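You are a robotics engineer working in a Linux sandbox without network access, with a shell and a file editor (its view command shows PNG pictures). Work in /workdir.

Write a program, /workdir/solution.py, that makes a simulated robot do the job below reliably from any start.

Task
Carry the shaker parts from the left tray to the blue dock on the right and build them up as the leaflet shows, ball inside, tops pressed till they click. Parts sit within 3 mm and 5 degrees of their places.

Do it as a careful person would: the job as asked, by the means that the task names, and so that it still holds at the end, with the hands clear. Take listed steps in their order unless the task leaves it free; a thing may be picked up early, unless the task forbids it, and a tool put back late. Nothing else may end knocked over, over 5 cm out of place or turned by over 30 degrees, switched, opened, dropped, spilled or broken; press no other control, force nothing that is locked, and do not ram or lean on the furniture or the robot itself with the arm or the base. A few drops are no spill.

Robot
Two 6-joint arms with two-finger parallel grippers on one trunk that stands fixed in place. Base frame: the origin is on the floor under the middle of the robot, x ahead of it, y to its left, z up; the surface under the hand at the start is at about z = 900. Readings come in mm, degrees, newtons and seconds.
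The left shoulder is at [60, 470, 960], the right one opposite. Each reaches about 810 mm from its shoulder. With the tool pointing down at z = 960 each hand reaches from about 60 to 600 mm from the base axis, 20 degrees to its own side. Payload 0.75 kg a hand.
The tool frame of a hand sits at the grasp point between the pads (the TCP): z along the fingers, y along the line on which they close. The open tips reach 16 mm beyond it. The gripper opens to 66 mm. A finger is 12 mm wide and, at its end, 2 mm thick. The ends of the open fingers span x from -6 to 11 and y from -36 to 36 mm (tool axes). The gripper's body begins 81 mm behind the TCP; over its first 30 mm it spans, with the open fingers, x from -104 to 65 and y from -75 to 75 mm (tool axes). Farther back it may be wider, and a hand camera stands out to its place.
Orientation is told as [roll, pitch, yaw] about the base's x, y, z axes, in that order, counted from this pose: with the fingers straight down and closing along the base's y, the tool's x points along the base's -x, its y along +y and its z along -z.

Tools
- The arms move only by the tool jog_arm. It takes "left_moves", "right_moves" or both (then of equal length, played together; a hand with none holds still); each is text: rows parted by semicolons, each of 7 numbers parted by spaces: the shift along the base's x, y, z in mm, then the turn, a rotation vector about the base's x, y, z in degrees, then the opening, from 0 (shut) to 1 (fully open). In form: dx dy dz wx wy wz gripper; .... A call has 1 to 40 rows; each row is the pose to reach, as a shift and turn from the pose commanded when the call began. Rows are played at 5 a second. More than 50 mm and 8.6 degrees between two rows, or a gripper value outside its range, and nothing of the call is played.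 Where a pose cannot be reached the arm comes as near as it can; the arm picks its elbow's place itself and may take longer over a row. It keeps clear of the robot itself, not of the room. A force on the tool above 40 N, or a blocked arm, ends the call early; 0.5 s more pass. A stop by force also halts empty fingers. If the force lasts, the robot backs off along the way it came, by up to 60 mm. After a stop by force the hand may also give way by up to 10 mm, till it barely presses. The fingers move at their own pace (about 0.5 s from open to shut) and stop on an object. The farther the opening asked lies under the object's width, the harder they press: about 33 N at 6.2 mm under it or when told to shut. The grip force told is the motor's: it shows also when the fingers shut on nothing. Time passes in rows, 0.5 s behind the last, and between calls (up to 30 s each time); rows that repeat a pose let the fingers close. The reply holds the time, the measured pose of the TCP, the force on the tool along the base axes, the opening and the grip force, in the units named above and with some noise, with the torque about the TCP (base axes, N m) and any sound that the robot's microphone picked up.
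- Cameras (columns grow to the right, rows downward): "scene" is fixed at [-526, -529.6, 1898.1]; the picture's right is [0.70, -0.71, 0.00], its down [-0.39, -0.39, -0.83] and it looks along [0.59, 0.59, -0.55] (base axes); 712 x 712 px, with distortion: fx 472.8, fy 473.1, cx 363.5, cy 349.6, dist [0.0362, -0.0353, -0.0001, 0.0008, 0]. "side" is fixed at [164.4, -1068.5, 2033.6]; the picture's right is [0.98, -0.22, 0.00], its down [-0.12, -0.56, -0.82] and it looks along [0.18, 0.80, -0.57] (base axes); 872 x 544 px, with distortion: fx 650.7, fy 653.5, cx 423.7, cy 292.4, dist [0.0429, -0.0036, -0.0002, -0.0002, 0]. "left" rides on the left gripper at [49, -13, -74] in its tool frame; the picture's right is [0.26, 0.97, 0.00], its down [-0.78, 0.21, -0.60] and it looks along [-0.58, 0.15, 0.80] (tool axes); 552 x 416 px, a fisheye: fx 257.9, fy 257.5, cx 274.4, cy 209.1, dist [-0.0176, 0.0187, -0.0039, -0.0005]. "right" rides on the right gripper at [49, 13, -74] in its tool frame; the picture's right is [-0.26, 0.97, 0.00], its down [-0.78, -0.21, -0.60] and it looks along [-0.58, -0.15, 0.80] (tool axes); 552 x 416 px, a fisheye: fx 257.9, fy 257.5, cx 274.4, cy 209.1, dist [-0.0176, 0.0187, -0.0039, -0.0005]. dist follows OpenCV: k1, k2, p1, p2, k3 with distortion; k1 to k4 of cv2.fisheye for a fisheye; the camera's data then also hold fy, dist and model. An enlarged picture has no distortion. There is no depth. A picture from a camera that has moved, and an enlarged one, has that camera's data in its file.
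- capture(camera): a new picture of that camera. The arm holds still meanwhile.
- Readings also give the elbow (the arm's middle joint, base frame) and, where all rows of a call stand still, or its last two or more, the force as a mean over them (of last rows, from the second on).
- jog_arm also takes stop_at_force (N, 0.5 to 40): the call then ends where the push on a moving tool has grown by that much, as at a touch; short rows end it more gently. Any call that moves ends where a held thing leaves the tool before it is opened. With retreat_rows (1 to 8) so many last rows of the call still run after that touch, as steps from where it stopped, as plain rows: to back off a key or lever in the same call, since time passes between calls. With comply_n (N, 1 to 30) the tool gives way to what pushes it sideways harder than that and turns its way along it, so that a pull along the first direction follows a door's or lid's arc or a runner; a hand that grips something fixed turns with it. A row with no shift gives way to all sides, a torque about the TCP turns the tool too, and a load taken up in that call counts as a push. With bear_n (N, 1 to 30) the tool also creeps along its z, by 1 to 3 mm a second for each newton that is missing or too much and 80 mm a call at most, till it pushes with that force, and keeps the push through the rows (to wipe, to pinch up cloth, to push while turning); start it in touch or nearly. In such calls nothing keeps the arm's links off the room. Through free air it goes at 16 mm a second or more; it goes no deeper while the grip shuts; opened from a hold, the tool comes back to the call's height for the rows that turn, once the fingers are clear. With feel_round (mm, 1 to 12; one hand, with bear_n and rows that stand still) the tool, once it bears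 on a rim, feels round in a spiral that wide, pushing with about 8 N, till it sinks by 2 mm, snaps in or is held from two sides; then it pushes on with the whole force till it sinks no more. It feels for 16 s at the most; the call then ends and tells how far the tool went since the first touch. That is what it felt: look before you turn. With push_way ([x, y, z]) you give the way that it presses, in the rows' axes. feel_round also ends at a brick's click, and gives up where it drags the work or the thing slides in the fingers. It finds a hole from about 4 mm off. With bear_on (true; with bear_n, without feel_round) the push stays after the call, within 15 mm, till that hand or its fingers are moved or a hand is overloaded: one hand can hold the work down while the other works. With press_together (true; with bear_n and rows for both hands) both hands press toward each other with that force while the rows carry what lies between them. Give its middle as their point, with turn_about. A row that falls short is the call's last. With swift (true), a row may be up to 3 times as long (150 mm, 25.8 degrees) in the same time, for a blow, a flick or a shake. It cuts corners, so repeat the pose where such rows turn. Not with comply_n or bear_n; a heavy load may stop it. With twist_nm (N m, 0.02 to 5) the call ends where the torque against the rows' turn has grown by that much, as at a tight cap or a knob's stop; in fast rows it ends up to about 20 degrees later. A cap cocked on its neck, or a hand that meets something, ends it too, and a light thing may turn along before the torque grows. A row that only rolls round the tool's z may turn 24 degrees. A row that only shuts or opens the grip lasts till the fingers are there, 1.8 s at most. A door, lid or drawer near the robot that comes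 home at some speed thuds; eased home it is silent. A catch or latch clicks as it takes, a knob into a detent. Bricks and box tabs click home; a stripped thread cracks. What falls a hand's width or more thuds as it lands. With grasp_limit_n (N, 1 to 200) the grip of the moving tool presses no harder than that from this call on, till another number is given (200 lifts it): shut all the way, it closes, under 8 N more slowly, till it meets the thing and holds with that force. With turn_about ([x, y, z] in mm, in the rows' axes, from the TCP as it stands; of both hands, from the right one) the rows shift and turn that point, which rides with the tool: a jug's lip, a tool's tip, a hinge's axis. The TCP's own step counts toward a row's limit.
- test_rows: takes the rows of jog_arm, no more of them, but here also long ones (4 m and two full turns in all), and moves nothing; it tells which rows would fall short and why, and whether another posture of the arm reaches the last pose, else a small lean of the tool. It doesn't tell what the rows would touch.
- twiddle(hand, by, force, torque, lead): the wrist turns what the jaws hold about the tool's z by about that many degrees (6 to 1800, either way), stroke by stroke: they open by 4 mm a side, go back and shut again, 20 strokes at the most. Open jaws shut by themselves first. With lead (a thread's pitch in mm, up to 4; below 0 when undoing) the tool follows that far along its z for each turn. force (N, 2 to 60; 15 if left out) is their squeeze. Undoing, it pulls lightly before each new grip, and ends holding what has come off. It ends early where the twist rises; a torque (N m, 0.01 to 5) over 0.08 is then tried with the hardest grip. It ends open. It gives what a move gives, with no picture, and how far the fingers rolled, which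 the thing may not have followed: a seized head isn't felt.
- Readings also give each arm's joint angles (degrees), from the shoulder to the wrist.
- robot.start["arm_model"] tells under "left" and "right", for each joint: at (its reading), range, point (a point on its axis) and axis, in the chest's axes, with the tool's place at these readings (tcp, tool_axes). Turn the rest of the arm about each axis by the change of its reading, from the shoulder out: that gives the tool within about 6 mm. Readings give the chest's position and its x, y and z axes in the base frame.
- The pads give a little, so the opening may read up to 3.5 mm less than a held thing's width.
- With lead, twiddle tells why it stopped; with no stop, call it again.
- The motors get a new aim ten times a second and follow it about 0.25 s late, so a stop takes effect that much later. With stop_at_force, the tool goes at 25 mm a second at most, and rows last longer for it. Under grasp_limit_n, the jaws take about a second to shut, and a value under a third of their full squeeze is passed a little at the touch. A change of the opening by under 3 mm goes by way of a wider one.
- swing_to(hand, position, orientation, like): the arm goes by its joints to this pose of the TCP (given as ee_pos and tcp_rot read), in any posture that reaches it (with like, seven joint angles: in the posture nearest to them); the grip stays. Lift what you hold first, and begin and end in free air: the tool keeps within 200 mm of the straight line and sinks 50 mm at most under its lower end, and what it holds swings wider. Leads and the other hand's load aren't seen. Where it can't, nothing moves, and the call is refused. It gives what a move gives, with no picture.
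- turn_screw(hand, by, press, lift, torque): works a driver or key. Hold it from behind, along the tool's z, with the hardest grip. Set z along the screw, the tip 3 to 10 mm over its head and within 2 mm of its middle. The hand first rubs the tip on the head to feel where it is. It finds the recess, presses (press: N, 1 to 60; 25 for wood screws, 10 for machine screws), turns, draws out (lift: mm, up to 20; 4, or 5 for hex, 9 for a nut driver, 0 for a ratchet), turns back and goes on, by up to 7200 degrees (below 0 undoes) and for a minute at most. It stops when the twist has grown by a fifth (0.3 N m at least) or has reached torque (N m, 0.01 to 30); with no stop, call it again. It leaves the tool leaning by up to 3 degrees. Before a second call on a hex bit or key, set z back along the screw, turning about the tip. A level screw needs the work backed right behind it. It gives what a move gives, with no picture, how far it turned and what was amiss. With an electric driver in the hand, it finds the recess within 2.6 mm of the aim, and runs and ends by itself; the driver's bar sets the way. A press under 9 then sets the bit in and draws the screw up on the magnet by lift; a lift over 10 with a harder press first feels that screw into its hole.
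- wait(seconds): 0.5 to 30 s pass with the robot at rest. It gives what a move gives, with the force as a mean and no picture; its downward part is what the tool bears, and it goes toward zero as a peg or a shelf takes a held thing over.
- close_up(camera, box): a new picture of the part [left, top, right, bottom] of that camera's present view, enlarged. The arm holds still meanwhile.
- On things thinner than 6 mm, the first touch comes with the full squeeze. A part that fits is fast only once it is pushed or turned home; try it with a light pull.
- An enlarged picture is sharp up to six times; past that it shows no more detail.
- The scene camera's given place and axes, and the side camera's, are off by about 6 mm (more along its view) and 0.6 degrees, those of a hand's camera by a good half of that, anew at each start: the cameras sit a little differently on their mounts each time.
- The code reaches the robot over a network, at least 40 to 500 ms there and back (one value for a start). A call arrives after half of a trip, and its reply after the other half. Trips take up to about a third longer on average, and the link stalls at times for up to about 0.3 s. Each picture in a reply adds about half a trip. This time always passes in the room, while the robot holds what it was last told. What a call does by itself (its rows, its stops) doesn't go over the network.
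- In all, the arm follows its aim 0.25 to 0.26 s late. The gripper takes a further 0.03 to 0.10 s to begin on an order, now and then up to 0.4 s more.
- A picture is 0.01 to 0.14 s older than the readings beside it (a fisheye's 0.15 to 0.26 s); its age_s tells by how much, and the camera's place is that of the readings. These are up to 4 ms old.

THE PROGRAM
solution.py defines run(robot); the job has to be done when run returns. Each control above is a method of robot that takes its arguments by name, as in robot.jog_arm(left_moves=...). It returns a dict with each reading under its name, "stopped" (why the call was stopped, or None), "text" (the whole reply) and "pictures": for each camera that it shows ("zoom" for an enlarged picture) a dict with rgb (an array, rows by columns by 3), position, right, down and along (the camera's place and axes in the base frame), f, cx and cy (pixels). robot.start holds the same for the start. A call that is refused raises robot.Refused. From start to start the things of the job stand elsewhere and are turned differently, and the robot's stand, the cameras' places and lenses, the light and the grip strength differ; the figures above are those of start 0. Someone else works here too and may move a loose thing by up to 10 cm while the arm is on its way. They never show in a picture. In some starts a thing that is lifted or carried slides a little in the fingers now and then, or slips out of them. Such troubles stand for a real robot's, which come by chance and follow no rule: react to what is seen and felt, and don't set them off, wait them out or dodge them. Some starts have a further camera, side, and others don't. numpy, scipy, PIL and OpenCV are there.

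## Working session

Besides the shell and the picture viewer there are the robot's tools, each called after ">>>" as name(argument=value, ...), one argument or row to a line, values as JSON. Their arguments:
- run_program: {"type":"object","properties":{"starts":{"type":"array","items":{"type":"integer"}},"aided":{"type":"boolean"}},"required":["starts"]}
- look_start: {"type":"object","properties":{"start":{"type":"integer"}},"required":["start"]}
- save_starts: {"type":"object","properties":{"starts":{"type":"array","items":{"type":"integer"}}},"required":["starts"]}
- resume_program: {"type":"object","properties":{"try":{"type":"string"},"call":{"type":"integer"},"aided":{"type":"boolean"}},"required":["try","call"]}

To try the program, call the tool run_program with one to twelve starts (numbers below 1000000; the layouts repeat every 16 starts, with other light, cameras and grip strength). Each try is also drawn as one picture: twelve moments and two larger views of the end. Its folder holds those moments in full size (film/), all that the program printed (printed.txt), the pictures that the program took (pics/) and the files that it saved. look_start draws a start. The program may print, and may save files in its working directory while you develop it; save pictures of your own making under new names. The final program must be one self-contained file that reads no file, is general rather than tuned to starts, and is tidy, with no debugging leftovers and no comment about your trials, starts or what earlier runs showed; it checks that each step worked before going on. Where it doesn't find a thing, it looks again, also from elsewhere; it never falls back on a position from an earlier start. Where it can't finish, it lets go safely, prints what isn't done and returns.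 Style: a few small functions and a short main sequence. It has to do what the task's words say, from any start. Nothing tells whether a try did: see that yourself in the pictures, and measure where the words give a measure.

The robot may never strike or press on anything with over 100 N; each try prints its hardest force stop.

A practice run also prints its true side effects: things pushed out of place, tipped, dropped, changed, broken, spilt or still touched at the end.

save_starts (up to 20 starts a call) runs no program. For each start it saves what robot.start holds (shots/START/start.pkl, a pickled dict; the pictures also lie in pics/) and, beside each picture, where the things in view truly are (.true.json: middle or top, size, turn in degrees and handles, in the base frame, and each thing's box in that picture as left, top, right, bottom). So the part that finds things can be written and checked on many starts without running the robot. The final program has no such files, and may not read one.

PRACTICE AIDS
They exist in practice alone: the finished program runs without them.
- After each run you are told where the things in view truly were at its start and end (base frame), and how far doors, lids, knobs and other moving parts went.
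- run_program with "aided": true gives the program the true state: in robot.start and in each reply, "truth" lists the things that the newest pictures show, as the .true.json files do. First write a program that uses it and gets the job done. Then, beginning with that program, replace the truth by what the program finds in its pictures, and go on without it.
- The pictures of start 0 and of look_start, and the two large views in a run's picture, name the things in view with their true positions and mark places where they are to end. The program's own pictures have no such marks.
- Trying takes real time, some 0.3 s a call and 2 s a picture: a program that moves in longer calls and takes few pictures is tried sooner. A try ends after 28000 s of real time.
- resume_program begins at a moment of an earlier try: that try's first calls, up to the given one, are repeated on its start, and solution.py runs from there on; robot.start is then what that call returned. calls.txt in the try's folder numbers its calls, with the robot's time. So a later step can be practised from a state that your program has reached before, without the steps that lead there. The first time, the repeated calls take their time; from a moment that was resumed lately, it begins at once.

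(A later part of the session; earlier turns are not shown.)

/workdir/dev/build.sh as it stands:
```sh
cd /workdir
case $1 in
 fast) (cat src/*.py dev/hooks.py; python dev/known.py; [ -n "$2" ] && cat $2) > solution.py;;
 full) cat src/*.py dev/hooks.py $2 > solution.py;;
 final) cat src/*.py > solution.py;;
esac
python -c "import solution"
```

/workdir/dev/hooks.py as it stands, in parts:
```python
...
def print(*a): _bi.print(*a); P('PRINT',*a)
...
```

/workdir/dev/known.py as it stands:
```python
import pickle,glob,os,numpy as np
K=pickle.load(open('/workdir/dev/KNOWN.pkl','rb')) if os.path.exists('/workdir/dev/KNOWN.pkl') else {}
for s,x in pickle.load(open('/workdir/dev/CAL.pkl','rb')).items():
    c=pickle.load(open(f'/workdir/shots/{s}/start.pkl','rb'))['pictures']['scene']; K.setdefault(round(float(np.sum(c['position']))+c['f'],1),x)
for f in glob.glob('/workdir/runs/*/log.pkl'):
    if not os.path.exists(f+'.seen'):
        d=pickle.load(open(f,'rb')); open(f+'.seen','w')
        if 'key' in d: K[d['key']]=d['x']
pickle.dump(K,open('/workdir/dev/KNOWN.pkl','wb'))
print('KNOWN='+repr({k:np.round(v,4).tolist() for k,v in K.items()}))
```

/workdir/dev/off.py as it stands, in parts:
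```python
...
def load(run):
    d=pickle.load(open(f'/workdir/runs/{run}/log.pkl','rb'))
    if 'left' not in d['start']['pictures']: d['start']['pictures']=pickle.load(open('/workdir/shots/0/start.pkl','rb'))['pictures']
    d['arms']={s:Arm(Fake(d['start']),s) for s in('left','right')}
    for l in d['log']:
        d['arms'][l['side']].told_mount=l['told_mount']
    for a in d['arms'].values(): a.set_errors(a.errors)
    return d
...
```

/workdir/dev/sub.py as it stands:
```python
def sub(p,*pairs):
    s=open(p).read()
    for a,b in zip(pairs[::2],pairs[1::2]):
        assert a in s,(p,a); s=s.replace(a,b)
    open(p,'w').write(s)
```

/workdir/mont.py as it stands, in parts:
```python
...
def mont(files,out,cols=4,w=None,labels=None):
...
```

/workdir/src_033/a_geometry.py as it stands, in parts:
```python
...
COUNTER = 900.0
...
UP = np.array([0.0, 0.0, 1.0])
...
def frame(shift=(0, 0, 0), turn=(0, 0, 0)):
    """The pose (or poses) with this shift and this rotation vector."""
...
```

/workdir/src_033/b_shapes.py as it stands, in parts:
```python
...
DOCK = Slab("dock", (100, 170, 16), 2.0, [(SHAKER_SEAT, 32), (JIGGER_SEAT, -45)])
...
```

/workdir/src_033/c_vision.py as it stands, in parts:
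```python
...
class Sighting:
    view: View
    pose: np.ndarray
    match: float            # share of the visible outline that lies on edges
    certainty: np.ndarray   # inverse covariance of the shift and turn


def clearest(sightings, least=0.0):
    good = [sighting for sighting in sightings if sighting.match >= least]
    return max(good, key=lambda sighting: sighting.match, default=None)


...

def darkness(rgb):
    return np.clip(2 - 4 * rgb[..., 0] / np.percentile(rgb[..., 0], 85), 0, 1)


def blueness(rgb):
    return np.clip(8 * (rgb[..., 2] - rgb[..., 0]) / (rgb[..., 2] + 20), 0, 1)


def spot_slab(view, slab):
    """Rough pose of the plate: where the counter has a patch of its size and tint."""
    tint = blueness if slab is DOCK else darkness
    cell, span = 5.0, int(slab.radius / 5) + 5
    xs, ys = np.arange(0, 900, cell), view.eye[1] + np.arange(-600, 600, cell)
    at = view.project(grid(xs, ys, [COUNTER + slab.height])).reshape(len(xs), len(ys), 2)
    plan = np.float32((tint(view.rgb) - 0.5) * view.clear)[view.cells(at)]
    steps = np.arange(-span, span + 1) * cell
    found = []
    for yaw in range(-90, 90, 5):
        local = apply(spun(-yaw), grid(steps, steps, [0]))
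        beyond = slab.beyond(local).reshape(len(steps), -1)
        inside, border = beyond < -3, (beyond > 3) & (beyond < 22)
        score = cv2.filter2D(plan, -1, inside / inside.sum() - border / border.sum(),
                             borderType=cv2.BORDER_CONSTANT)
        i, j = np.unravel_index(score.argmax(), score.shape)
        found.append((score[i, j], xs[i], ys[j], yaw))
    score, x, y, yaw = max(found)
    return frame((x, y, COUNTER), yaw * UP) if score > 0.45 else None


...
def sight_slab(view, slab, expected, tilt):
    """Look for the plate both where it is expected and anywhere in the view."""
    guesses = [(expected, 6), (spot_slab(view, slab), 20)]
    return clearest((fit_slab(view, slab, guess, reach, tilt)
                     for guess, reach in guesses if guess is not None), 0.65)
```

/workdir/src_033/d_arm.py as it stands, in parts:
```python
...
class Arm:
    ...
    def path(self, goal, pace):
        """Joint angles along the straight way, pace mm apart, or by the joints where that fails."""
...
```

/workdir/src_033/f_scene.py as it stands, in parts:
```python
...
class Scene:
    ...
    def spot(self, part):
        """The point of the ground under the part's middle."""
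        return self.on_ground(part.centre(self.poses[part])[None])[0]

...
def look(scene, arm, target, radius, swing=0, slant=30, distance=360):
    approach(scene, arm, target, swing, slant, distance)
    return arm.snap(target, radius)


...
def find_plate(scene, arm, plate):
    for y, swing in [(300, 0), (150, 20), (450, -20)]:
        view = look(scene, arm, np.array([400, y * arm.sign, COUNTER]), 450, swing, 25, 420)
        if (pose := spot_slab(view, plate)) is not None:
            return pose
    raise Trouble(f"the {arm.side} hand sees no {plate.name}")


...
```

View /workdir/v/b2.png

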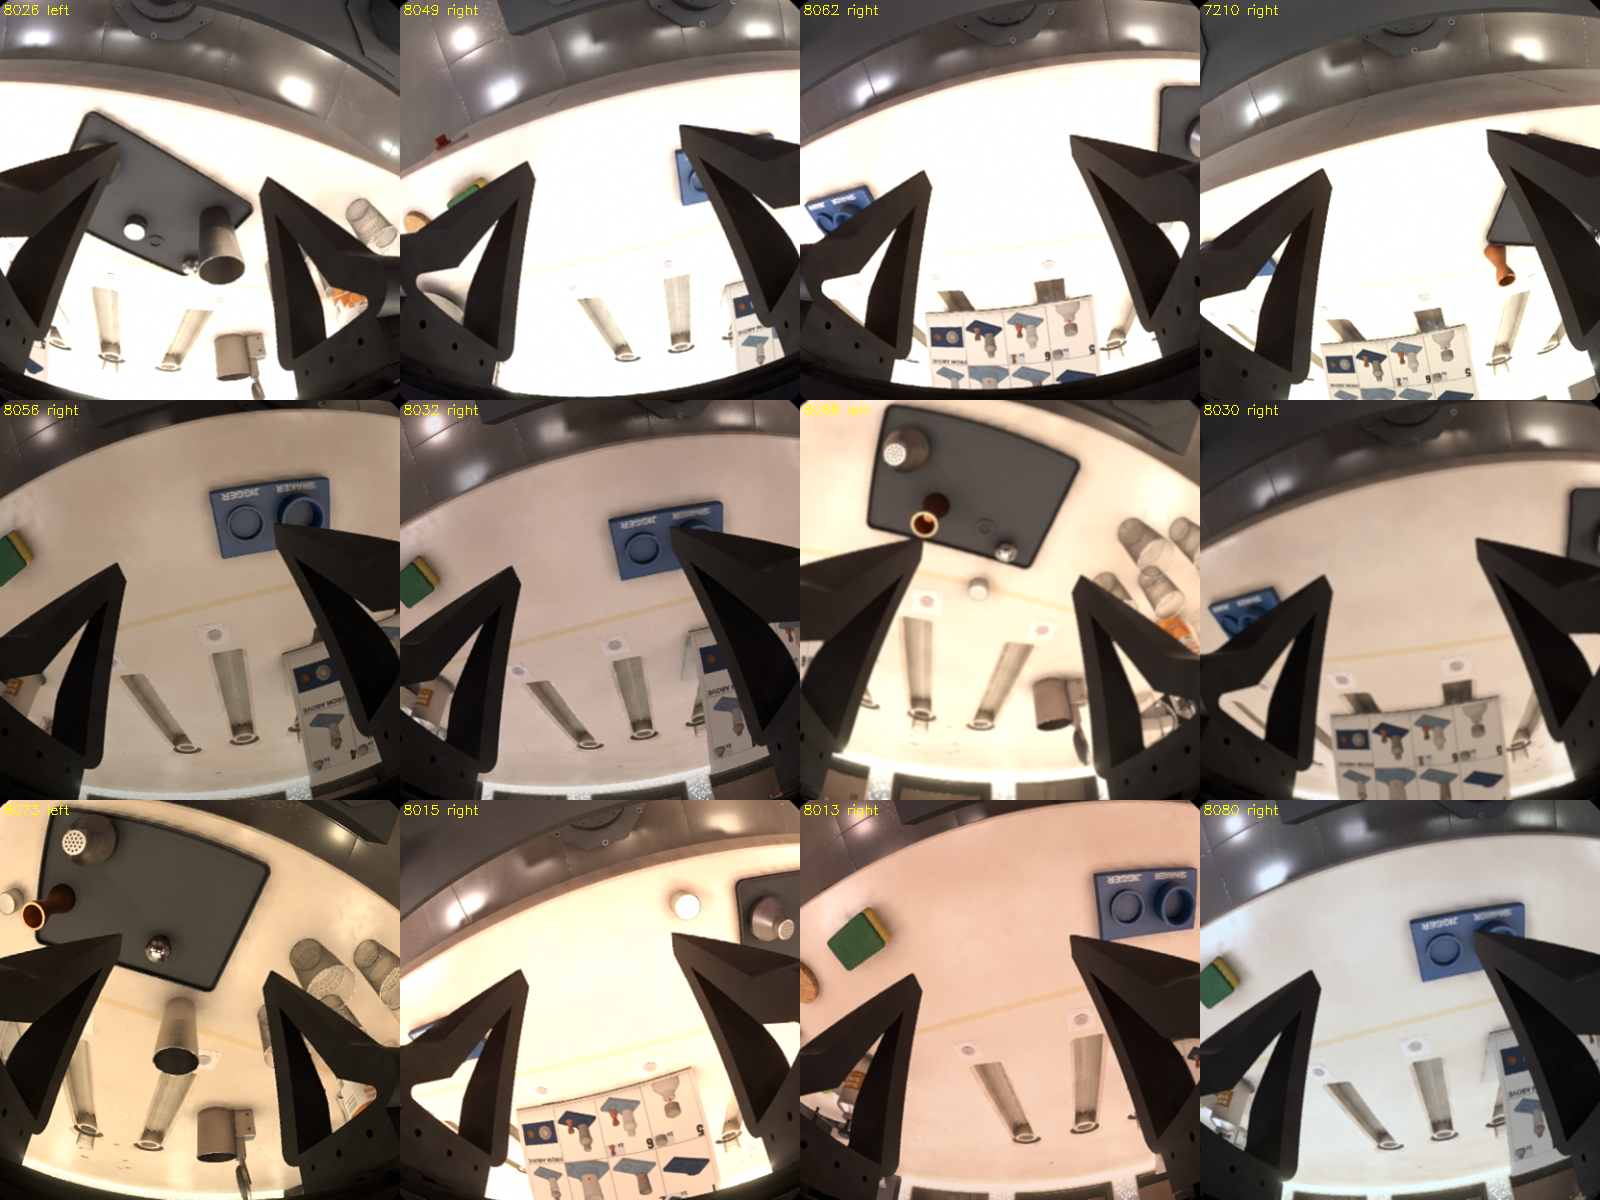

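```bash
cd /workdir && python - <<'EOF'
import sys; sys.path.insert(0,'dev')
from sub import sub
sub('src/c_vision.py','''def darkness(rgb):
    return np.clip(2 - 4 * rgb[..., 0] / np.percentile(rgb[..., 0], 85), 0, 1)


def blueness(rgb):
    return np.clip(8 * (rgb[..., 2] - rgb[..., 0]) / (rgb[..., 2] + 20), 0, 1)


def spot_slab(view, slab):
    """Rough pose of the plate: where the counter has a patch of its size and tint."""
    tint = blueness if slab is DOCK else darkness
''','''def tint(view, slab):
    """Per pixel, from 0 to 1: whether it is darker than the counter and, for the dock, bluer."""
    red, _, blue = np.moveaxis(view.rgb / np.percentile(view.rgb, 85, axis=(0, 1)), -1, 0)
    bluer = 8 * (blue - red) / (blue + 0.1) if slab is DOCK else 1
    return np.clip(np.minimum(3.2 - 4 * red, bluer), 0, 1)


def spot_slab(view, slab):
    """A rough sighting of the plate: where the counter has a patch of its size and tint."""
''','(tint(view.rgb) - 0.5)','(tint(view, slab) - 0.5)',
'''        found.append((score[i, j], xs[i], ys[j], yaw))
    score, x, y, yaw = max(found)
    return frame((x, y, COUNTER), yaw * UP) if score > 0.45 else None
''','''        found.append(Sighting(view, frame((xs[i], ys[j], COUNTER), yaw * UP), score[i, j]))
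    return clearest(found)
''','''    guesses = [(expected, 6), (spot_slab(view, slab), 20)]
''','''    spot = spot_slab(view, slab)
    guesses = [(expected, 6), (spot.pose if spot.match > 0.45 else None, 20)]
''','''    match: float            # share of the visible outline that lies on edges
    certainty: np.ndarray   # inverse covariance of the shift and turn
''','''    match: float                    # share of the visible outline that lies on edges
    certainty: np.ndarray = None    # inverse covariance of the shift and turn
''')
sub('src/f_scene.py','''    for y, swing in [(300, 0), (150, 20), (450, -20)]:
        view = look(scene, arm, np.array([400, y * arm.sign, COUNTER]), 450, swing, 25, 420)
        if (pose := spot_slab(view, plate)) is not None:
            return pose
''','''    for swing in (0, 30, -30):
        views = [look(scene, arm, np.array([400, y * arm.sign, COUNTER]), 450, swing, 25, 420)
                 for y in (450, 300, 150)]
        if sighting := clearest((spot_slab(view, plate) for view in views), 0.55):
            return sighting.pose
''')
EOF
ls runs/034_start7201/pics | grep png | wc -l; python - <<'EOF'
import glob,json,cv2,numpy as np,sys
sys.path.insert(0,'/workdir')
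from mont import mont
F=sorted(glob.glob('/workdir/runs/034_start7201/pics/*_zoom.json'),key=lambda f:int(f.split('/')[-1].split('_')[0]))
ims=[];lb=[]
for f in F:
    j=json.load(open(f)); p=np.array(j['position']); a=np.array(j['along'])
    if p[1]<-200 and int(f.split('/')[-1].split('_')[0])>200:
        im=cv2.imread(f[:-4]+'png'); ims.append(cv2.resize(im,(400,400))); lb.append(f.split('/')[-1][:4])
print(len(ims)); mont(ims[:24],'/workdir/v/b3.png',6,280,lb[:24])
EOF
```

```text
149
26
```

View /workdir/v/b3.png

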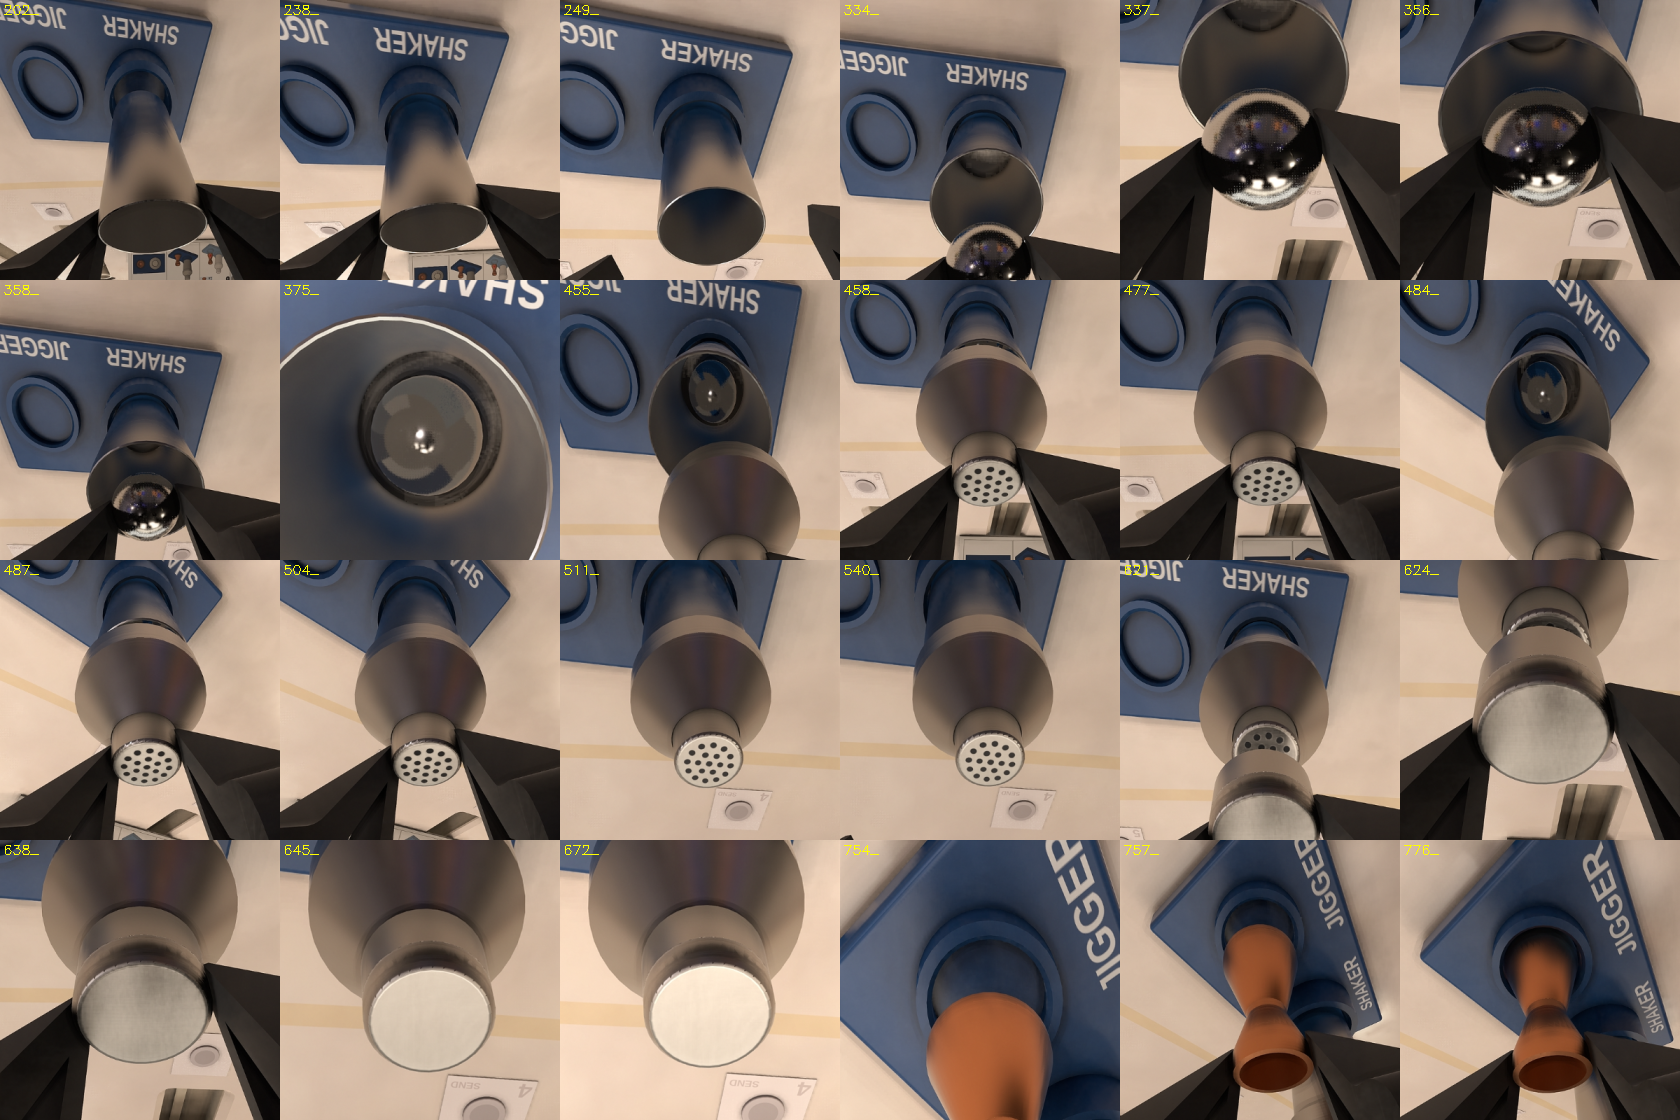

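```bash
cd /workdir && bash dev/build.sh full && cat dev/rep.sh
```

```text
for d in /workdir/runs/$1_start*; do echo "== $(basename $d)"; grep -h "PRINT\|INJECTED\|TEXT\|MOVED\|thud\|real \|tamp" $d/out.txt | grep -v "injected drop" | sed 's/; the commanded pose.*//; s/PRINT //' | cut -c1-${2:-130}; done
```

>>> run_program(
  starts=[7210,7201,8026,8049,8062,8056,8088,8030,8073,8015],
  aided=true,
)

```text
start 7210: the program ran to its end; ended at 1068 s after 772 calls; force stops 0; side effects: none; picture: runs/040_start7210/film.png
truly, at the start (base frame, mm): shaker tin middle [475.0, 257.0, 957.0], turned -111.0 degrees; chilling ball middle [574.0, 243.0, 920.0], turned 158.0 degrees; copper jigger middle [553.0, 13.0, 935.0], turned 98.0 degrees; strainer top middle [418.0, 80.0, 930.0], turned -111.0 degrees; shaker cap middle [513.0, 143.0, 915.0], turned -161.0 degrees; tall glass middle [450.0, 640.0, 975.0], turned -90.0 degrees; plastic cup middle [410.0, 510.0, 944.0], turned 60.0 degrees; lid middle [630.0, 650.0, 1129.0], turned -70.0 degrees; orange juice bottle middle [630.0, 650.0, 1016.0], turned -70.0 degrees; plastic cup middle [520.0, 500.0, 944.0], turned -40.0 degrees; drying tray middle [483.0, 152.0, 906.0], turned -111.0 degrees; plastic cup middle [450.0, 410.0, 944.0], turned -90.0 degrees; jigger middle [650.0, 530.0, 944.0], turned -90.0 degrees; lane three send button middle [657.0, -130.0, 902.0], slid to -0.0 (shut 0.0, open 2.0); plastic cup middle [560.0, 410.0, 944.0], turned 10.0 degrees
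truly, at the end (base frame, mm): shaker tin middle [471.0, -438.0, 969.0], turned 159.0 degrees; chilling ball middle [473.0, -439.0, 936.0], turned 12.0 degrees; copper jigger middle [471.0, -515.0, 951.0], turned 131.0 degrees; strainer top middle [471.0, -438.0, 1039.0], turned 162.0 degrees; shaker cap middle [471.0, -438.0, 1062.0], turned 135.0 degrees; plastic cup middle [410.0, 510.0, 944.0], turned 60.0 degrees; plastic cup middle [450.0, 410.0, 944.0], turned -90.0 degrees; shaker dock middle [470.0, -470.0, 920.0], turned -90.0 degrees; tall glass middle [450.0, 640.0, 975.0], turned -90.0 degrees; plastic cup middle [520.0, 500.0, 944.0], turned -40.0 degrees; plastic cup middle [560.0, 410.0, 944.0], turned 10.0 degrees; lid middle [630.0, 650.0, 1129.0], turned -70.0 degrees
truly, parts that move: lane three send button slides from 0 (shut) to 2 (open) mm: -0 at the start, -0 to -0 on the way, -0 at the end; lane four send button slides from 0 (shut) to 2 (open) mm: -0 at the start, -0 to -0 on the way, -0 at the end; lane five send button slides from 0 (shut) to 2 (open) mm: -0 at the start, -0 to -0 on the way, -0 at the end; lane two send button slides from 0 (shut) to 2 (open) mm: -0 at the start, -0 to -0 on the way, -0 at the end; lane one send button slides from 0 (shut) to 2 (open) mm: -0 at the start, -0 to -0 on the way, -0 at the end
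Mishap: the strainer is not in the left hand.
Mishap: the left arm was stopped: stopped in row 2 (left hand): the held thing left the tool; the commanded pose is now the measured one.
The shaker is built.

start 7201: the program ran to its end; ended at 1144 s after 756 calls; force stops 0; side effects: none; picture: runs/040_start7201/film.png
truly, at the start (base frame, mm): shaker tin middle [588.0, 390.0, 953.0], turned 57.0 degrees; chilling ball middle [487.0, 454.0, 920.0], turned 18.0 degrees; copper jigger middle [537.0, 42.0, 935.0], turned 157.0 degrees; strainer top middle [447.0, 254.0, 930.0], turned -135.0 degrees; shaker cap middle [376.0, 454.0, 915.0], turned 140.0 degrees; drying tray middle [447.0, 341.0, 906.0], turned -90.0 degrees; plastic cup middle [450.0, 560.0, 944.0], turned -90.0 degrees; plastic cup middle [560.0, 560.0, 944.0], turned 10.0 degrees; plastic cup middle [410.0, 660.0, 944.0], turned 60.0 degrees; shaker dock middle [470.0, -320.0, 920.0], turned -90.0 degrees; plastic cup middle [520.0, 650.0, 944.0], turned -40.0 degrees; sponge middle [420.0, -760.0, 916.0]; lane two send button middle [671.0, 252.0, 902.0], slid to -0.0 (shut 0.0, open 2.0); lane one send button middle [700.0, 487.0, 902.0], slid to -0.0 (shut 0.0, open 2.0); tall glass middle [450.0, 790.0, 975.0], turned -90.0 degrees
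truly, at the end (base frame, mm): shaker tin middle [471.0, -288.0, 969.0], turned -18.0 degrees; chilling ball middle [473.0, -290.0, 936.0], turned -148.0 degrees; copper jigger middle [471.0, -365.0, 951.0], turned 128.0 degrees; strainer top middle [471.0, -288.0, 1039.0], turned 178.0 degrees; shaker cap middle [471.0, -288.0, 1062.0], turned -103.0 degrees; plastic cup middle [450.0, 560.0, 944.0], turned -90.0 degrees; shaker dock middle [470.0, -320.0, 920.0], turned -90.0 degrees; drying tray middle [447.0, 341.0, 906.0], turned -90.0 degrees; plastic cup middle [410.0, 660.0, 944.0], turned 60.0 degrees; plastic cup middle [560.0, 560.0, 944.0], turned 10.0 degrees; plastic cup middle [520.0, 650.0, 944.0], turned -40.0 degrees
truly, parts that move: lane two send button slides from 0 (shut) to 2 (open) mm: -0 at the start, -0 to -0 on the way, -0 at the end; lane one send button slides from 0 (shut) to 2 (open) mm: -0 at the start, -0 to -0 on the way, -0 at the end; lane four send button slides from 0 (shut) to 2 (open) mm: -0 at the start, -0 to -0 on the way, -0 at the end; lane five send button slides from 0 (shut) to 2 (open) mm: -0 at the start, -0 to -0 on the way, -0 at the end; lane three send button slides from 0 (shut) to 2 (open) mm: -0 at the start, -0 to -0 on the way, -0 at the end; lane six send button slides from 0 (shut) to 2 (open) mm: -0 at the start, -0 to -0 on the way, -0 at the end; shaker lid turns from 0 (shut) to 100 (open) degrees: 100 at the start, 100 to 100 on the way, 100 at the end
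The shaker is built.

start 8026: the program ran to its end; ended at 1094 s after 721 calls; force stops 0; side effects: none; picture: runs/040_start8026/film.png
truly, at the start (base frame, mm): shaker tin middle [475.0, 257.0, 957.0], turned -111.0 degrees; chilling ball middle [574.0, 243.0, 920.0], turned 158.0 degrees; copper jigger middle [553.0, 13.0, 935.0], turned 98.0 degrees; strainer top middle [418.0, 80.0, 930.0], turned -111.0 degrees; shaker cap middle [513.0, 143.0, 915.0], turned -161.0 degrees; drying tray middle [483.0, 152.0, 906.0], turned -111.0 degrees; plastic cup middle [450.0, 410.0, 944.0], turned -90.0 degrees; plastic cup middle [560.0, 410.0, 944.0], turned 10.0 degrees; plastic cup middle [410.0, 510.0, 944.0], turned 60.0 degrees; plastic cup middle [520.0, 500.0, 944.0], turned -40.0 degrees; lane two send button middle [671.0, 102.0, 902.0], slid to -0.0 (shut 0.0, open 2.0); lane three send button middle [657.0, -130.0, 902.0], slid to -0.0 (shut 0.0, open 2.0)
truly, at the end (base frame, mm): shaker tin middle [471.0, -438.0, 969.0], turned 149.0 degrees; chilling ball middle [472.0, -436.0, 936.0], turned 163.0 degrees; copper jigger middle [470.0, -515.0, 951.0], turned 128.0 degrees; strainer top middle [471.0, -438.0, 1039.0], turned -147.0 degrees; shaker cap middle [471.0, -438.0, 1062.0], turned 145.0 degrees; plastic cup middle [410.0, 510.0, 944.0], turned 60.0 degrees; plastic cup middle [450.0, 410.0, 944.0], turned -90.0 degrees; shaker dock middle [470.0, -470.0, 920.0], turned -90.0 degrees; tall glass middle [450.0, 640.0, 975.0], turned -90.0 degrees; plastic cup middle [520.0, 500.0, 944.0], turned -40.0 degrees; plastic cup middle [560.0, 410.0, 944.0], turned 10.0 degrees; lid middle [630.0, 650.0, 1129.0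], turned -70.0 degrees
truly, parts that move: lane two send button slides from 0 (shut) to 2 (open) mm: -0 at the start, -0 to -0 on the way, -0 at the end; lane three send button slides from 0 (shut) to 2 (open) mm: -0 at the start, -0 to -0 on the way, -0 at the end; lane four send button slides from 0 (shut) to 2 (open) mm: -0 at the start, -0 to -0 on the way, -0 at the end; lane five send button slides from 0 (shut) to 2 (open) mm: -0 at the start, -0 to -0 on the way, -0 at the end; lane six send button slides from 0 (shut) to 2 (open) mm: -0 at the start, -0 to -0 on the way, -0 at the end; lane one send button slides from 0 (shut) to 2 (open) mm: -0 at the start, -0 to -0 on the way, -0 at the end
The shaker is built.

start 8049: the program ran to its end; ended at 998 s after 715 calls; force stops 0; side effects: none; picture: runs/040_start8049/film.png
truly, at the start (base frame, mm): shaker tin middle [588.0, 390.0, 953.0], turned 57.0 degrees; chilling ball middle [487.0, 454.0, 920.0], turned 18.0 degrees; copper jigger middle [537.0, 42.0, 935.0], turned 157.0 degrees; strainer top middle [447.0, 254.0, 930.0], turned -135.0 degrees; shaker cap middle [376.0, 454.0, 915.0], turned 140.0 degrees; plastic cup middle [410.0, 660.0, 944.0], turned 60.0 degrees; tall glass middle [450.0, 790.0, 975.0], turned -90.0 degrees; shaker dock middle [470.0, -320.0, 920.0], turned -90.0 degrees; plastic cup middle [450.0, 560.0, 944.0], turned -90.0 degrees; sponge middle [420.0, -760.0, 916.0]; plastic cup middle [520.0, 650.0, 944.0], turned -40.0 degrees
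truly, at the end (base frame, mm): shaker tin middle [471.0, -288.0, 969.0], turned -12.0 degrees; chilling ball middle [471.0, -288.0, 936.0], turned -146.0 degrees; copper jigger middle [469.0, -364.0, 951.0], turned 168.0 degrees; strainer top middle [471.0, -288.0, 1039.0], turned 174.0 degrees; shaker cap middle [471.0, -288.0, 1062.0], turned 63.0 degrees; plastic cup middle [450.0, 560.0, 944.0], turned -90.0 degrees; drying tray middle [448.0, 338.0, 906.0], turned -90.0 degrees; shaker dock middle [470.0, -320.0, 920.0], turned -90.0 degrees; plastic cup middle [410.0, 660.0, 944.0], turned 60.0 degrees; plastic cup middle [560.0, 560.0, 944.0], turned 10.0 degrees; plastic cup middle [520.0, 650.0, 944.0], turned -40.0 degrees
truly, parts that move: lane four send button slides from 0 (shut) to 2 (open) mm: -0 at the start, -0 to -0 on the way, -0 at the end; lane five send button slides from 0 (shut) to 2 (open) mm: -0 at the start, -0 to -0 on the way, -0 at the end; lane three send button slides from 0 (shut) to 2 (open) mm: -0 at the start, -0 to -0 on the way, -0 at the end; lane six send button slides from 0 (shut) to 2 (open) mm: -0 at the start, -0 to -0 on the way, -0 at the end; lane two send button slides from 0 (shut) to 2 (open) mm: -0 at the start, -0 to -0 on the way, -0 at the end; lane one send button slides from 0 (shut) to 2 (open) mm: -0 at the start, -0 to -0 on the way, -0 at the end; shaker lid turns from 0 (shut) to 100 (open) degrees: 100 at the start, 100 to 100 on the way, 100 at the end
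The shaker is built.

start 8062: the program ran to its end; ended at 934 s after 704 calls; force stops 0; side effects: none; picture: runs/040_start8062/film.png
truly, at the start (base frame, mm): shaker tin middle [386.0, 380.0, 957.0], turned -172.0 degrees; chilling ball middle [555.0, 337.0, 916.0], turned -53.0 degrees; copper jigger middle [472.0, 89.0, 935.0], turned -81.0 degrees; strainer top middle [383.0, 235.0, 930.0], turned -104.0 degrees; shaker cap middle [541.0, 183.0, 911.0], turned -36.0 degrees; plastic cup middle [400.0, 510.0, 944.0], turned -90.0 degrees; drying tray middle [403.0, 289.0, 906.0], turned -90.0 degrees; plastic cup middle [510.0, 510.0, 944.0], turned 10.0 degrees; plastic cup middle [360.0, 610.0, 944.0], turned 60.0 degrees; plastic cup middle [470.0, 600.0, 944.0], turned -40.0 degrees; lane one send button middle [650.0, 436.0, 902.0], slid to -0.0 (shut 0.0, open 2.0); jigger middle [600.0, 630.0, 944.0], turned -90.0 degrees; lane two send button middle [621.0, 202.0, 902.0], slid to -0.0 (shut 0.0, open 2.0); lane three send button middle [607.0, -30.0, 902.0], slid to -0.0 (shut 0.0, open 2.0); tall glass middle [400.0, 740.0, 975.0], turned -90.0 degrees; shaker dock middle [420.0, -370.0, 920.0], turned -90.0 degrees
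truly, at the end (base frame, mm): shaker tin middle [420.0, -338.0, 969.0], turned 106.0 degrees; chilling ball middle [419.0, -338.0, 936.0], turned -134.0 degrees; copper jigger middle [420.0, -415.0, 951.0], turned -70.0 degrees; strainer top middle [420.0, -338.0, 1039.0], turned -165.0 degrees; shaker cap middle [420.0, -338.0, 1062.0], turned -106.0 degrees; plastic cup middle [400.0, 510.0, 944.0], turned -90.0 degrees; plastic cup middle [360.0, 610.0, 944.0], turned 60.0 degrees; shaker dock middle [420.0, -370.0, 920.0], turned -90.0 degrees; drying tray middle [403.0, 289.0, 906.0], turned -90.0 degrees; plastic cup middle [510.0, 510.0, 944.0], turned 10.0 degrees; plastic cup middle [470.0, 600.0, 944.0], turned -40.0 degrees; tall glass middle [400.0, 740.0, 975.0], turned -90.0 degrees
truly, parts that move: lane one send button slides from 0 (shut) to 2 (open) mm: -0 at the start, -0 to -0 on the way, -0 at the end; lane two send button slides from 0 (shut) to 2 (open) mm: -0 at the start, -0 to -0 on the way, -0 at the end; lane three send button slides from 0 (shut) to 2 (open) mm: -0 at the start, -0 to -0 on the way, -0 at the end; lane four send button slides from 0 (shut) to 2 (open) mm: -0 at the start, -0 to -0 on the way, -0 at the end; lane five send button slides from 0 (shut) to 2 (open) mm: -0 at the start, -0 to -0 on the way, -0 at the end; lane six send button slides from 0 (shut) to 2 (open) mm: -0 at the start, -0 to -0 on the way, -0 at the end
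The shaker is built.

start 8056: the program ran to its end; ended at 932 s after 698 calls; force stops 0; side effects: none; picture: runs/040_start8056/film.png
truly, at the start (base frame, mm): shaker tin middle [522.0, 101.0, 953.0], turned 84.0 degrees; chilling ball middle [429.0, 315.0, 920.0], turned 92.0 degrees; copper jigger middle [384.0, 204.0, 939.0], turned 165.0 degrees; strainer top middle [307.0, 154.0, 930.0], turned -96.0 degrees; shaker cap middle [514.0, 290.0, 911.0], turned 132.0 degrees; drying tray middle [352.0, 239.0, 906.0], turned -96.0 degrees; shaker dock middle [370.0, -370.0, 920.0], turned -90.0 degrees; lane two send button middle [571.0, 202.0, 902.0], slid to -0.0 (shut 0.0, open 2.0); lane five send button middle [579.0, -494.0, 902.0], slid to -0.0 (shut 0.0, open 2.0); plastic cup middle [350.0, 510.0, 944.0], turned -90.0 degrees; plastic cup middle [460.0, 510.0, 944.0], turned 10.0 degrees; sponge middle [320.0, -810.0, 916.0]; lane four send button middle [561.0, -261.0, 902.0], slid to -0.0 (shut 0.0, open 2.0); lane three send button middle [557.0, -30.0, 902.0], slid to -0.0 (shut 0.0, open 2.0)
truly, at the end (base frame, mm): shaker tin middle [371.0, -338.0, 969.0], turned 24.0 degrees; chilling ball middle [372.0, -338.0, 936.0], turned -3.0 degrees; copper jigger middle [369.0, -415.0, 951.0], turned 177.0 degrees; strainer top middle [371.0, -338.0, 1039.0], turned -141.0 degrees; shaker cap middle [371.0, -338.0, 1062.0], turned 58.0 degrees; plastic cup middle [350.0, 510.0, 944.0], turned -90.0 degrees; shaker dock middle [370.0, -370.0, 920.0], turned -90.0 degrees; plastic cup middle [310.0, 610.0, 944.0], turned 60.0 degrees; plastic cup middle [460.0, 510.0, 944.0], turned 10.0 degrees; plastic cup middle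 [420.0, 600.0, 944.0], turned -40.0 degrees; drying tray middle [352.0, 239.0, 906.0], turned -96.0 degrees; tall glass middle [350.0, 740.0, 975.0], turned -90.0 degrees; lid middle [530.0, 750.0, 1129.0], turned -70.0 degrees
truly, parts that move: lane two send button slides from 0 (shut) to 2 (open) mm: -0 at the start, -0 to -0 on the way, -0 at the end; lane five send button slides from 0 (shut) to 2 (open) mm: -0 at the start, -0 to -0 on the way, -0 at the end; lane four send button slides from 0 (shut) to 2 (open) mm: -0 at the start, -0 to -0 on the way, -0 at the end; lane three send button slides from 0 (shut) to 2 (open) mm: -0 at the start, -0 to -0 on the way, -0 at the end; lane one send button slides from 0 (shut) to 2 (open) mm: -0 at the start, -0 to -0 on the way, -0 at the end
The shaker is built.

start 8088: the program ran to its end; ended at 1041 s after 741 calls; force stops 0; side effects: none; picture: runs/040_start8088/film.png
truly, at the start (base frame, mm): shaker tin middle [522.0, 101.0, 953.0], turned 84.0 degrees; chilling ball middle [429.0, 315.0, 920.0], turned 92.0 degrees; copper jigger middle [384.0, 204.0, 939.0], turned 165.0 degrees; strainer top middle [307.0, 154.0, 930.0], turned -96.0 degrees; shaker cap middle [514.0, 290.0, 911.0], turned 132.0 degrees; drying tray middle [352.0, 239.0, 906.0], turned -96.0 degrees; shaker dock middle [370.0, -370.0, 920.0], turned -90.0 degrees; plastic cup middle [350.0, 510.0, 944.0], turned -90.0 degrees; plastic cup middle [460.0, 510.0, 944.0], turned 10.0 degrees; lane two send button middle [571.0, 202.0, 902.0], slid to -0.0 (shut 0.0, open 2.0); lane five send button middle [579.0, -494.0, 902.0], slid to -0.0 (shut 0.0, open 2.0); plastic cup middle [310.0, 610.0,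 944.0], turned 60.0 degrees; plastic cup middle [420.0, 600.0, 944.0], turned -40.0 degrees; sponge middle [320.0, -810.0, 916.0]; lane four send button middle [561.0, -261.0, 902.0], slid to -0.0 (shut 0.0, open 2.0); lane one send button middle [600.0, 437.0, 902.0], slid to -0.0 (shut 0.0, open 2.0)
truly, at the end (base frame, mm): shaker tin middle [371.0, -337.0, 969.0], turned 12.0 degrees; chilling ball middle [372.0, -337.0, 936.0], turned -5.0 degrees; copper jigger middle [370.0, -414.0, 951.0], turned 169.0 degrees; strainer top middle [371.0, -337.0, 1039.0], turned -143.0 degrees; shaker cap middle [371.0, -337.0, 1062.0], turned 58.0 degrees; plastic cup middle [350.0, 510.0, 944.0], turned -90.0 degrees; shaker dock middle [370.0, -370.0, 920.0], turned -90.0 degrees; plastic cup middle [310.0, 610.0, 944.0], turned 60.0 degrees; plastic cup middle [460.0, 510.0, 944.0], turned 10.0 degrees; plastic cup middle [420.0, 600.0, 944.0], turned -40.0 degrees; drying tray middle [352.0, 239.0, 906.0], turned -96.0 degrees; tall glass middle [350.0, 740.0, 975.0], turned -90.0 degrees; lid middle [530.0, 750.0, 1129.0], turned -70.0 degrees
truly, parts that move: lane two send button slides from 0 (shut) to 2 (open) mm: -0 at the start, -0 to -0 on the way, -0 at the end; lane five send button slides from 0 (shut) to 2 (open) mm: -0 at the start, -0 to -0 on the way, -0 at the end; lane four send button slides from 0 (shut) to 2 (open) mm: -0 at the start, -0 to -0 on the way, -0 at the end; lane one send button slides from 0 (shut) to 2 (open) mm: -0 at the start, -0 to -0 on the way, -0 at the end; lane three send button slides from 0 (shut) to 2 (open) mm: -0 at the start, -0 to -0 on the way, -0 at the end; lane six send button slides from 0 (shut) to 2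 (open) mm: -0 at the start, -0 to -0 on the way, -0 at the end
Mishap: the tin does not show where it was expected.
The shaker is built.

start 8030: the program ran to its end; ended at 980 s after 713 calls; force stops 0; side effects: none; picture: runs/040_start8030/film.png
truly, at the start (base frame, mm): shaker tin middle [386.0, 380.0, 957.0], turned -172.0 degrees; chilling ball middle [554.0, 337.0, 916.0], turned -53.0 degrees; copper jigger middle [472.0, 89.0, 935.0], turned -81.0 degrees; strainer top middle [382.0, 235.0, 930.0], turned -104.0 degrees; shaker cap middle [541.0, 183.0, 911.0], turned -36.0 degrees; drying tray middle [403.0, 289.0, 906.0], turned -90.0 degrees; plastic cup middle [400.0, 510.0, 944.0], turned -90.0 degrees; plastic cup middle [510.0, 510.0, 944.0], turned 10.0 degrees; plastic cup middle [360.0, 610.0, 944.0], turned 60.0 degrees; plastic cup middle [470.0, 600.0, 944.0], turned -40.0 degrees; lane three send button middle [607.0, -30.0, 902.0], slid to -0.0 (shut 0.0, open 2.0); shaker dock middle [420.0, -370.0, 920.0], turned -90.0 degrees; lane two send button middle [621.0, 202.0, 902.0], slid to -0.0 (shut 0.0, open 2.0); lane one send button middle [650.0, 437.0, 902.0], slid to -0.0 (shut 0.0, open 2.0); lane four send button middle [611.0, -261.0, 902.0], slid to -0.0 (shut 0.0, open 2.0)
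truly, at the end (base frame, mm): shaker tin middle [421.0, -338.0, 969.0], turned 105.0 degrees; chilling ball middle [420.0, -338.0, 936.0], turned -134.0 degrees; copper jigger middle [420.0, -415.0, 951.0], turned -71.0 degrees; strainer top middle [421.0, -338.0, 1039.0], turned -165.0 degrees; shaker cap middle [421.0, -338.0, 1062.0], turned -107.0 degrees; plastic cup middle [400.0, 510.0, 944.0], turned -90.0 degrees; plastic cup middle [360.0, 610.0, 944.0], turned 60.0 degrees; shaker dock middle [420.0, -370.0, 920.0], turned -90.0 degrees; drying tray middle [403.0, 289.0, 906.0], turned -90.0 degrees; plastic cup middle [510.0, 510.0, 944.0], turned 10.0 degrees; plastic cup middle [470.0, 600.0, 944.0], turned -40.0 degrees; tall glass middle [400.0, 740.0, 975.0], turned -90.0 degrees
truly, parts that move: lane three send button slides from 0 (shut) to 2 (open) mm: -0 at the start, -0 to -0 on the way, -0 at the end; lane two send button slides from 0 (shut) to 2 (open) mm: -0 at the start, -0 to -0 on the way, -0 at the end; lane one send button slides from 0 (shut) to 2 (open) mm: -0 at the start, -0 to -0 on the way, -0 at the end; lane four send button slides from 0 (shut) to 2 (open) mm: -0 at the start, -0 to -0 on the way, -0 at the end; lane five send button slides from 0 (shut) to 2 (open) mm: -0 at the start, -0 to -0 on the way, -0 at the end; lane six send button slides from 0 (shut) to 2 (open) mm: -0 at the start, -0 to -0 on the way, -0 at the end
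The shaker is built.

start 8073: the program ran to its end; ended at 1112 s after 732 calls; force stops 0; side effects: none; picture: runs/040_start8073/film.png
truly, at the start (base frame, mm): shaker tin middle [543.0, 366.0, 953.0], turned 15.0 degrees; chilling ball middle [444.0, 314.0, 921.0], turned -93.0 degrees; copper jigger middle [410.0, 173.0, 939.0], turned 179.0 degrees; strainer top middle [331.0, 205.0, 930.0], turned 93.0 degrees; shaker cap middle [422.0, 89.0, 911.0], turned -171.0 degrees; drying tray middle [394.0, 272.0, 906.0], turned -93.0 degrees; plastic cup middle [400.0, 510.0, 944.0], turned -90.0 degrees; plastic cup middle [510.0, 510.0, 944.0], turned 10.0 degrees; plastic cup middle [360.0, 610.0, 944.0], turned 60.0 degrees; plastic cup middle [470.0, 600.0, 944.0], turned -40.0 degrees; lane two send button middle [621.0, 202.0, 902.0], slid to -0.0 (shut 0.0, open 2.0); lane one send button middle [650.0, 436.0, 902.0], slid to -0.0 (shut 0.0, open 2.0); lane three send button middle [607.0, -30.0, 902.0], slid to -0.0 (shut 0.0, open 2.0); shaker dock middle [420.0, -370.0, 920.0], turned -90.0 degrees; jigger middle [600.0, 630.0, 944.0], turned -90.0 degrees; tall glass middle [400.0, 740.0, 975.0], turned -90.0 degrees
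truly, at the end (base frame, mm): shaker tin middle [421.0, -338.0, 969.0], turned -78.0 degrees; chilling ball middle [419.0, -339.0, 936.0], turned -177.0 degrees; copper jigger middle [419.0, -415.0, 951.0], turned -165.0 degrees; strainer top middle [421.0, -338.0, 1039.0], turned 25.0 degrees; shaker cap middle [421.0, -338.0, 1062.0], turned 122.0 degrees; plastic cup middle [400.0, 510.0, 944.0], turned -90.0 degrees; plastic cup middle [360.0, 610.0, 944.0], turned 60.0 degrees; shaker dock middle [420.0, -370.0, 920.0], turned -90.0 degrees; drying tray middle [394.0, 272.0, 906.0], turned -93.0 degrees; plastic cup middle [510.0, 510.0, 944.0], turned 10.0 degrees; plastic cup middle [470.0, 600.0, 944.0], turned -40.0 degrees; tall glass middle [400.0, 740.0, 975.0], turned -90.0 degrees
truly, parts that move: lane two send button slides from 0 (shut) to 2 (open) mm: -0 at the start, -0 to -0 on the way, -0 at the end; lane one send button slides from 0 (shut) to 2 (open) mm: -0 at the start, -0 to -0 on the way, -0 at the end; lane three send button slides from 0 (shut) to 2 (open) mm: -0 at the start, -0 to -0 on the way, -0 at the end; lane four send button slides from 0 (shut) to 2 (open) mm: -0 at the start, -0 to -0 on the way, -0 at the end; lane five send button slides from 0 (shut) to 2 (open) mm: -0 at the start, -0 to -0 on the way, -0 at the end; lane six send button slides from 0 (shut) to 2 (open) mm: -0 at the start, -0 to -0 on the way, -0 at the end; shaker lid turns from 0 (shut) to 100 (open) degrees: 100 at the start, 100 to 100 on the way, 100 at the end
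Mishap: the strainer does not show where it was expected.
The shaker is built.

start 8015: the program ran to its end; ended at 876 s after 677 calls; force stops 0; side effects: none; picture: runs/040_start8015/film.png
truly, at the start (base frame, mm): shaker tin middle [343.0, 303.0, 957.0], turned -156.0 degrees; chilling ball middle [470.0, 307.0, 920.0], turned -164.0 degrees; copper jigger middle [562.0, 233.0, 935.0], turned -171.0 degrees; strainer top middle [370.0, 145.0, 930.0], turned -90.0 degrees; shaker cap middle [325.0, 24.0, 911.0], turned -3.0 degrees; drying tray middle [405.0, 235.0, 906.0], turned -90.0 degrees; plastic cup middle [400.0, 460.0, 944.0], turned -90.0 degrees; plastic cup middle [510.0, 460.0, 944.0], turned 10.0 degrees; plastic cup middle [360.0, 560.0, 944.0], turned 60.0 degrees; plastic cup middle [470.0, 550.0, 944.0], turned -40.0 degrees; lane three send button middle [607.0, -80.0, 902.0], slid to -0.0 (shut 0.0, open 2.0); lane two send button middle [621.0, 152.0, 902.0], slid to -0.0 (shut 0.0, open 2.0); lane one send button middle [650.0, 386.0, 902.0], slid to -0.0 (shut 0.0, open 2.0); shaker dock middle [420.0, -420.0, 920.0], turned -90.0 degrees
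truly, at the end (base frame, mm): shaker tin middle [421.0, -387.0, 969.0], turned 138.0 degrees; chilling ball middle [422.0, -387.0, 936.0], turned 100.0 degrees; copper jigger middle [420.0, -464.0, 951.0], turned -174.0 degrees; strainer top middle [421.0, -387.0, 1039.0], turned -130.0 degrees; shaker cap middle [421.0, -387.0, 1062.0], turned -58.0 degrees; plastic cup middle [400.0, 460.0, 944.0], turned -90.0 degrees; plastic cup middle [360.0, 560.0, 944.0], turned 60.0 degrees; shaker dock middle [420.0, -420.0, 920.0], turned -90.0 degrees; plastic cup middle [470.0, 550.0, 944.0], turned -40.0 degrees; plastic cup middle [510.0, 460.0, 944.0], turned 10.0 degrees; tall glass middle [400.0, 690.0, 975.0], turned -90.0 degrees; drying tray middle [405.0, 235.0, 906.0], turned -90.0 degrees; lid middle [580.0, 700.0, 1129.0], turned -70.0 degrees
truly, parts that move: lane three send button slides from 0 (shut) to 2 (open) mm: -0 at the start, -0 to -0 on the way, -0 at the end; lane two send button slides from 0 (shut) to 2 (open) mm: -0 at the start, -0 to -0 on the way, -0 at the end; lane one send button slides from 0 (shut) to 2 (open) mm: -0 at the start, -0 to -0 on the way, -0 at the end; lane four send button slides from 0 (shut) to 2 (open) mm: -0 at the start, -0 to -0 on the way, -0 at the end; lane five send button slides from 0 (shut) to 2 (open) mm: -0 at the start, -0 to -0 on the way, -0 at the end; lane six send button slides from 0 (shut) to 2 (open) mm: -0 at the start, -0 to -0 on the way, -0 at the end
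The shaker is built.
```

```bash
cd /workdir; bash dev/rep.sh 040 | grep -v "tamp\|real"; cat dev/ball5.py; python dev/ball5.py 040
```

```text
== 040_start7201
[756] The shaker is built.
== 040_start7210
[398] Mishap: the strainer is not in the left hand.
[399] Mishap: the left arm was stopped: stopped in row 2 (left hand): the held thing left the tool
[772] The shaker is built.
== 040_start8015
[677] The shaker is built.
== 040_start8026
[721] The shaker is built.
== 040_start8030
[713] The shaker is built.
== 040_start8049
[518] MOVED drying tray [447.0, 341.0, 906.0] [448.0, 338.0, 906.0]
[715] The shaker is built.
== 040_start8056
[698] The shaker is built.
== 040_start8062
[704] The shaker is built.
== 040_start8073
[362] Mishap: the strainer does not show where it was expected.
[732] The shaker is built.
== 040_start8088
[126] Mishap: the tin does not show where it was expected.
[741] The shaker is built.
"""changes of the ball's true place, with the picture that shows them"""
import pickle,sys,os,re,numpy as np
for run in sorted(os.listdir('runs')):
    if not re.match(sys.argv[1],run) or not os.path.exists(f'runs/{run}/log.pkl'): continue
    d=pickle.load(open(f'runs/{run}/log.pkl','rb')); row=[]; dock=None; last=None
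    for l in d['log']:
        for t in l['truth'] or []:
            if t['name']=='shaker dock': dock=np.array(t['centre'][:2])+(0,32)
        b=[t for t in l['truth'] or [] if t['name']=='chilling ball']
        if b and dock is not None and abs(b[0]['centre'][:2]-dock).max()<10 and b[0]['centre'][2]<940:
            now='%d,%d t%d'%(*(b[0]['centre'][:2]-dock),b[0]['tilt'])
            if now!=last: row.append(f"[{l['call']} {l['items'][0][0][:3] if l.get('items') else ''}] {now}"); last=now
    print(run[9:],*row)
7201 [354 bal] 1,-1 t2 [445 str] 2,-1 t4 [451 str] 2,-2 t5 [579 cap] 3,-2 t8 [585 cap] 3,-2 t9
7210 [369 bal] 1,-1 t2 [511 str] 2,-1 t1 [548 str] 2,-1 t2 [636 cap] 3,-1 t4 [665 cap] 3,-1 t3
8015 [357 bal] 1,1 t1 [446 str] 1,1 t0 [453 str] 2,1 t5 [568 cap] 2,1 t4
8026 [364 bal] 2,1 t6 [452 str] 2,1 t5 [583 cap] 3,1 t4 [615 cap] 2,2 t4
8030 [347 bal] 1,1 t151 [472 str] 0,0 t151 [574 cap] 1,0 t151 [605 cap] 0,0 t152
8049 [359 bal] 1,0 t2 [452 str] 1,0 t3 [578 cap] 2,0 t5 [608 cap] 1,0 t4
8056 [343 bal] 1,1 t0 [463 str] 1,1 t1 [560 cap] 2,1 t1 [590 cap] 2,0 t1
8062 [345 bal] 0,0 t154 [468 str] -1,0 t154 [597 cap] -1,0 t153
8073 [347 bal] 0,0 t1 [465 str] 0,0 t2 [620 cap] -1,-1 t3
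8088 [370 bal] 1,0 t1 [466 str] 5,1 t16 [472 str] 1,1 t2 [495 str] 2,1 t3 [596 cap] 3,1 t5 [628 cap] 2,1 t5
```

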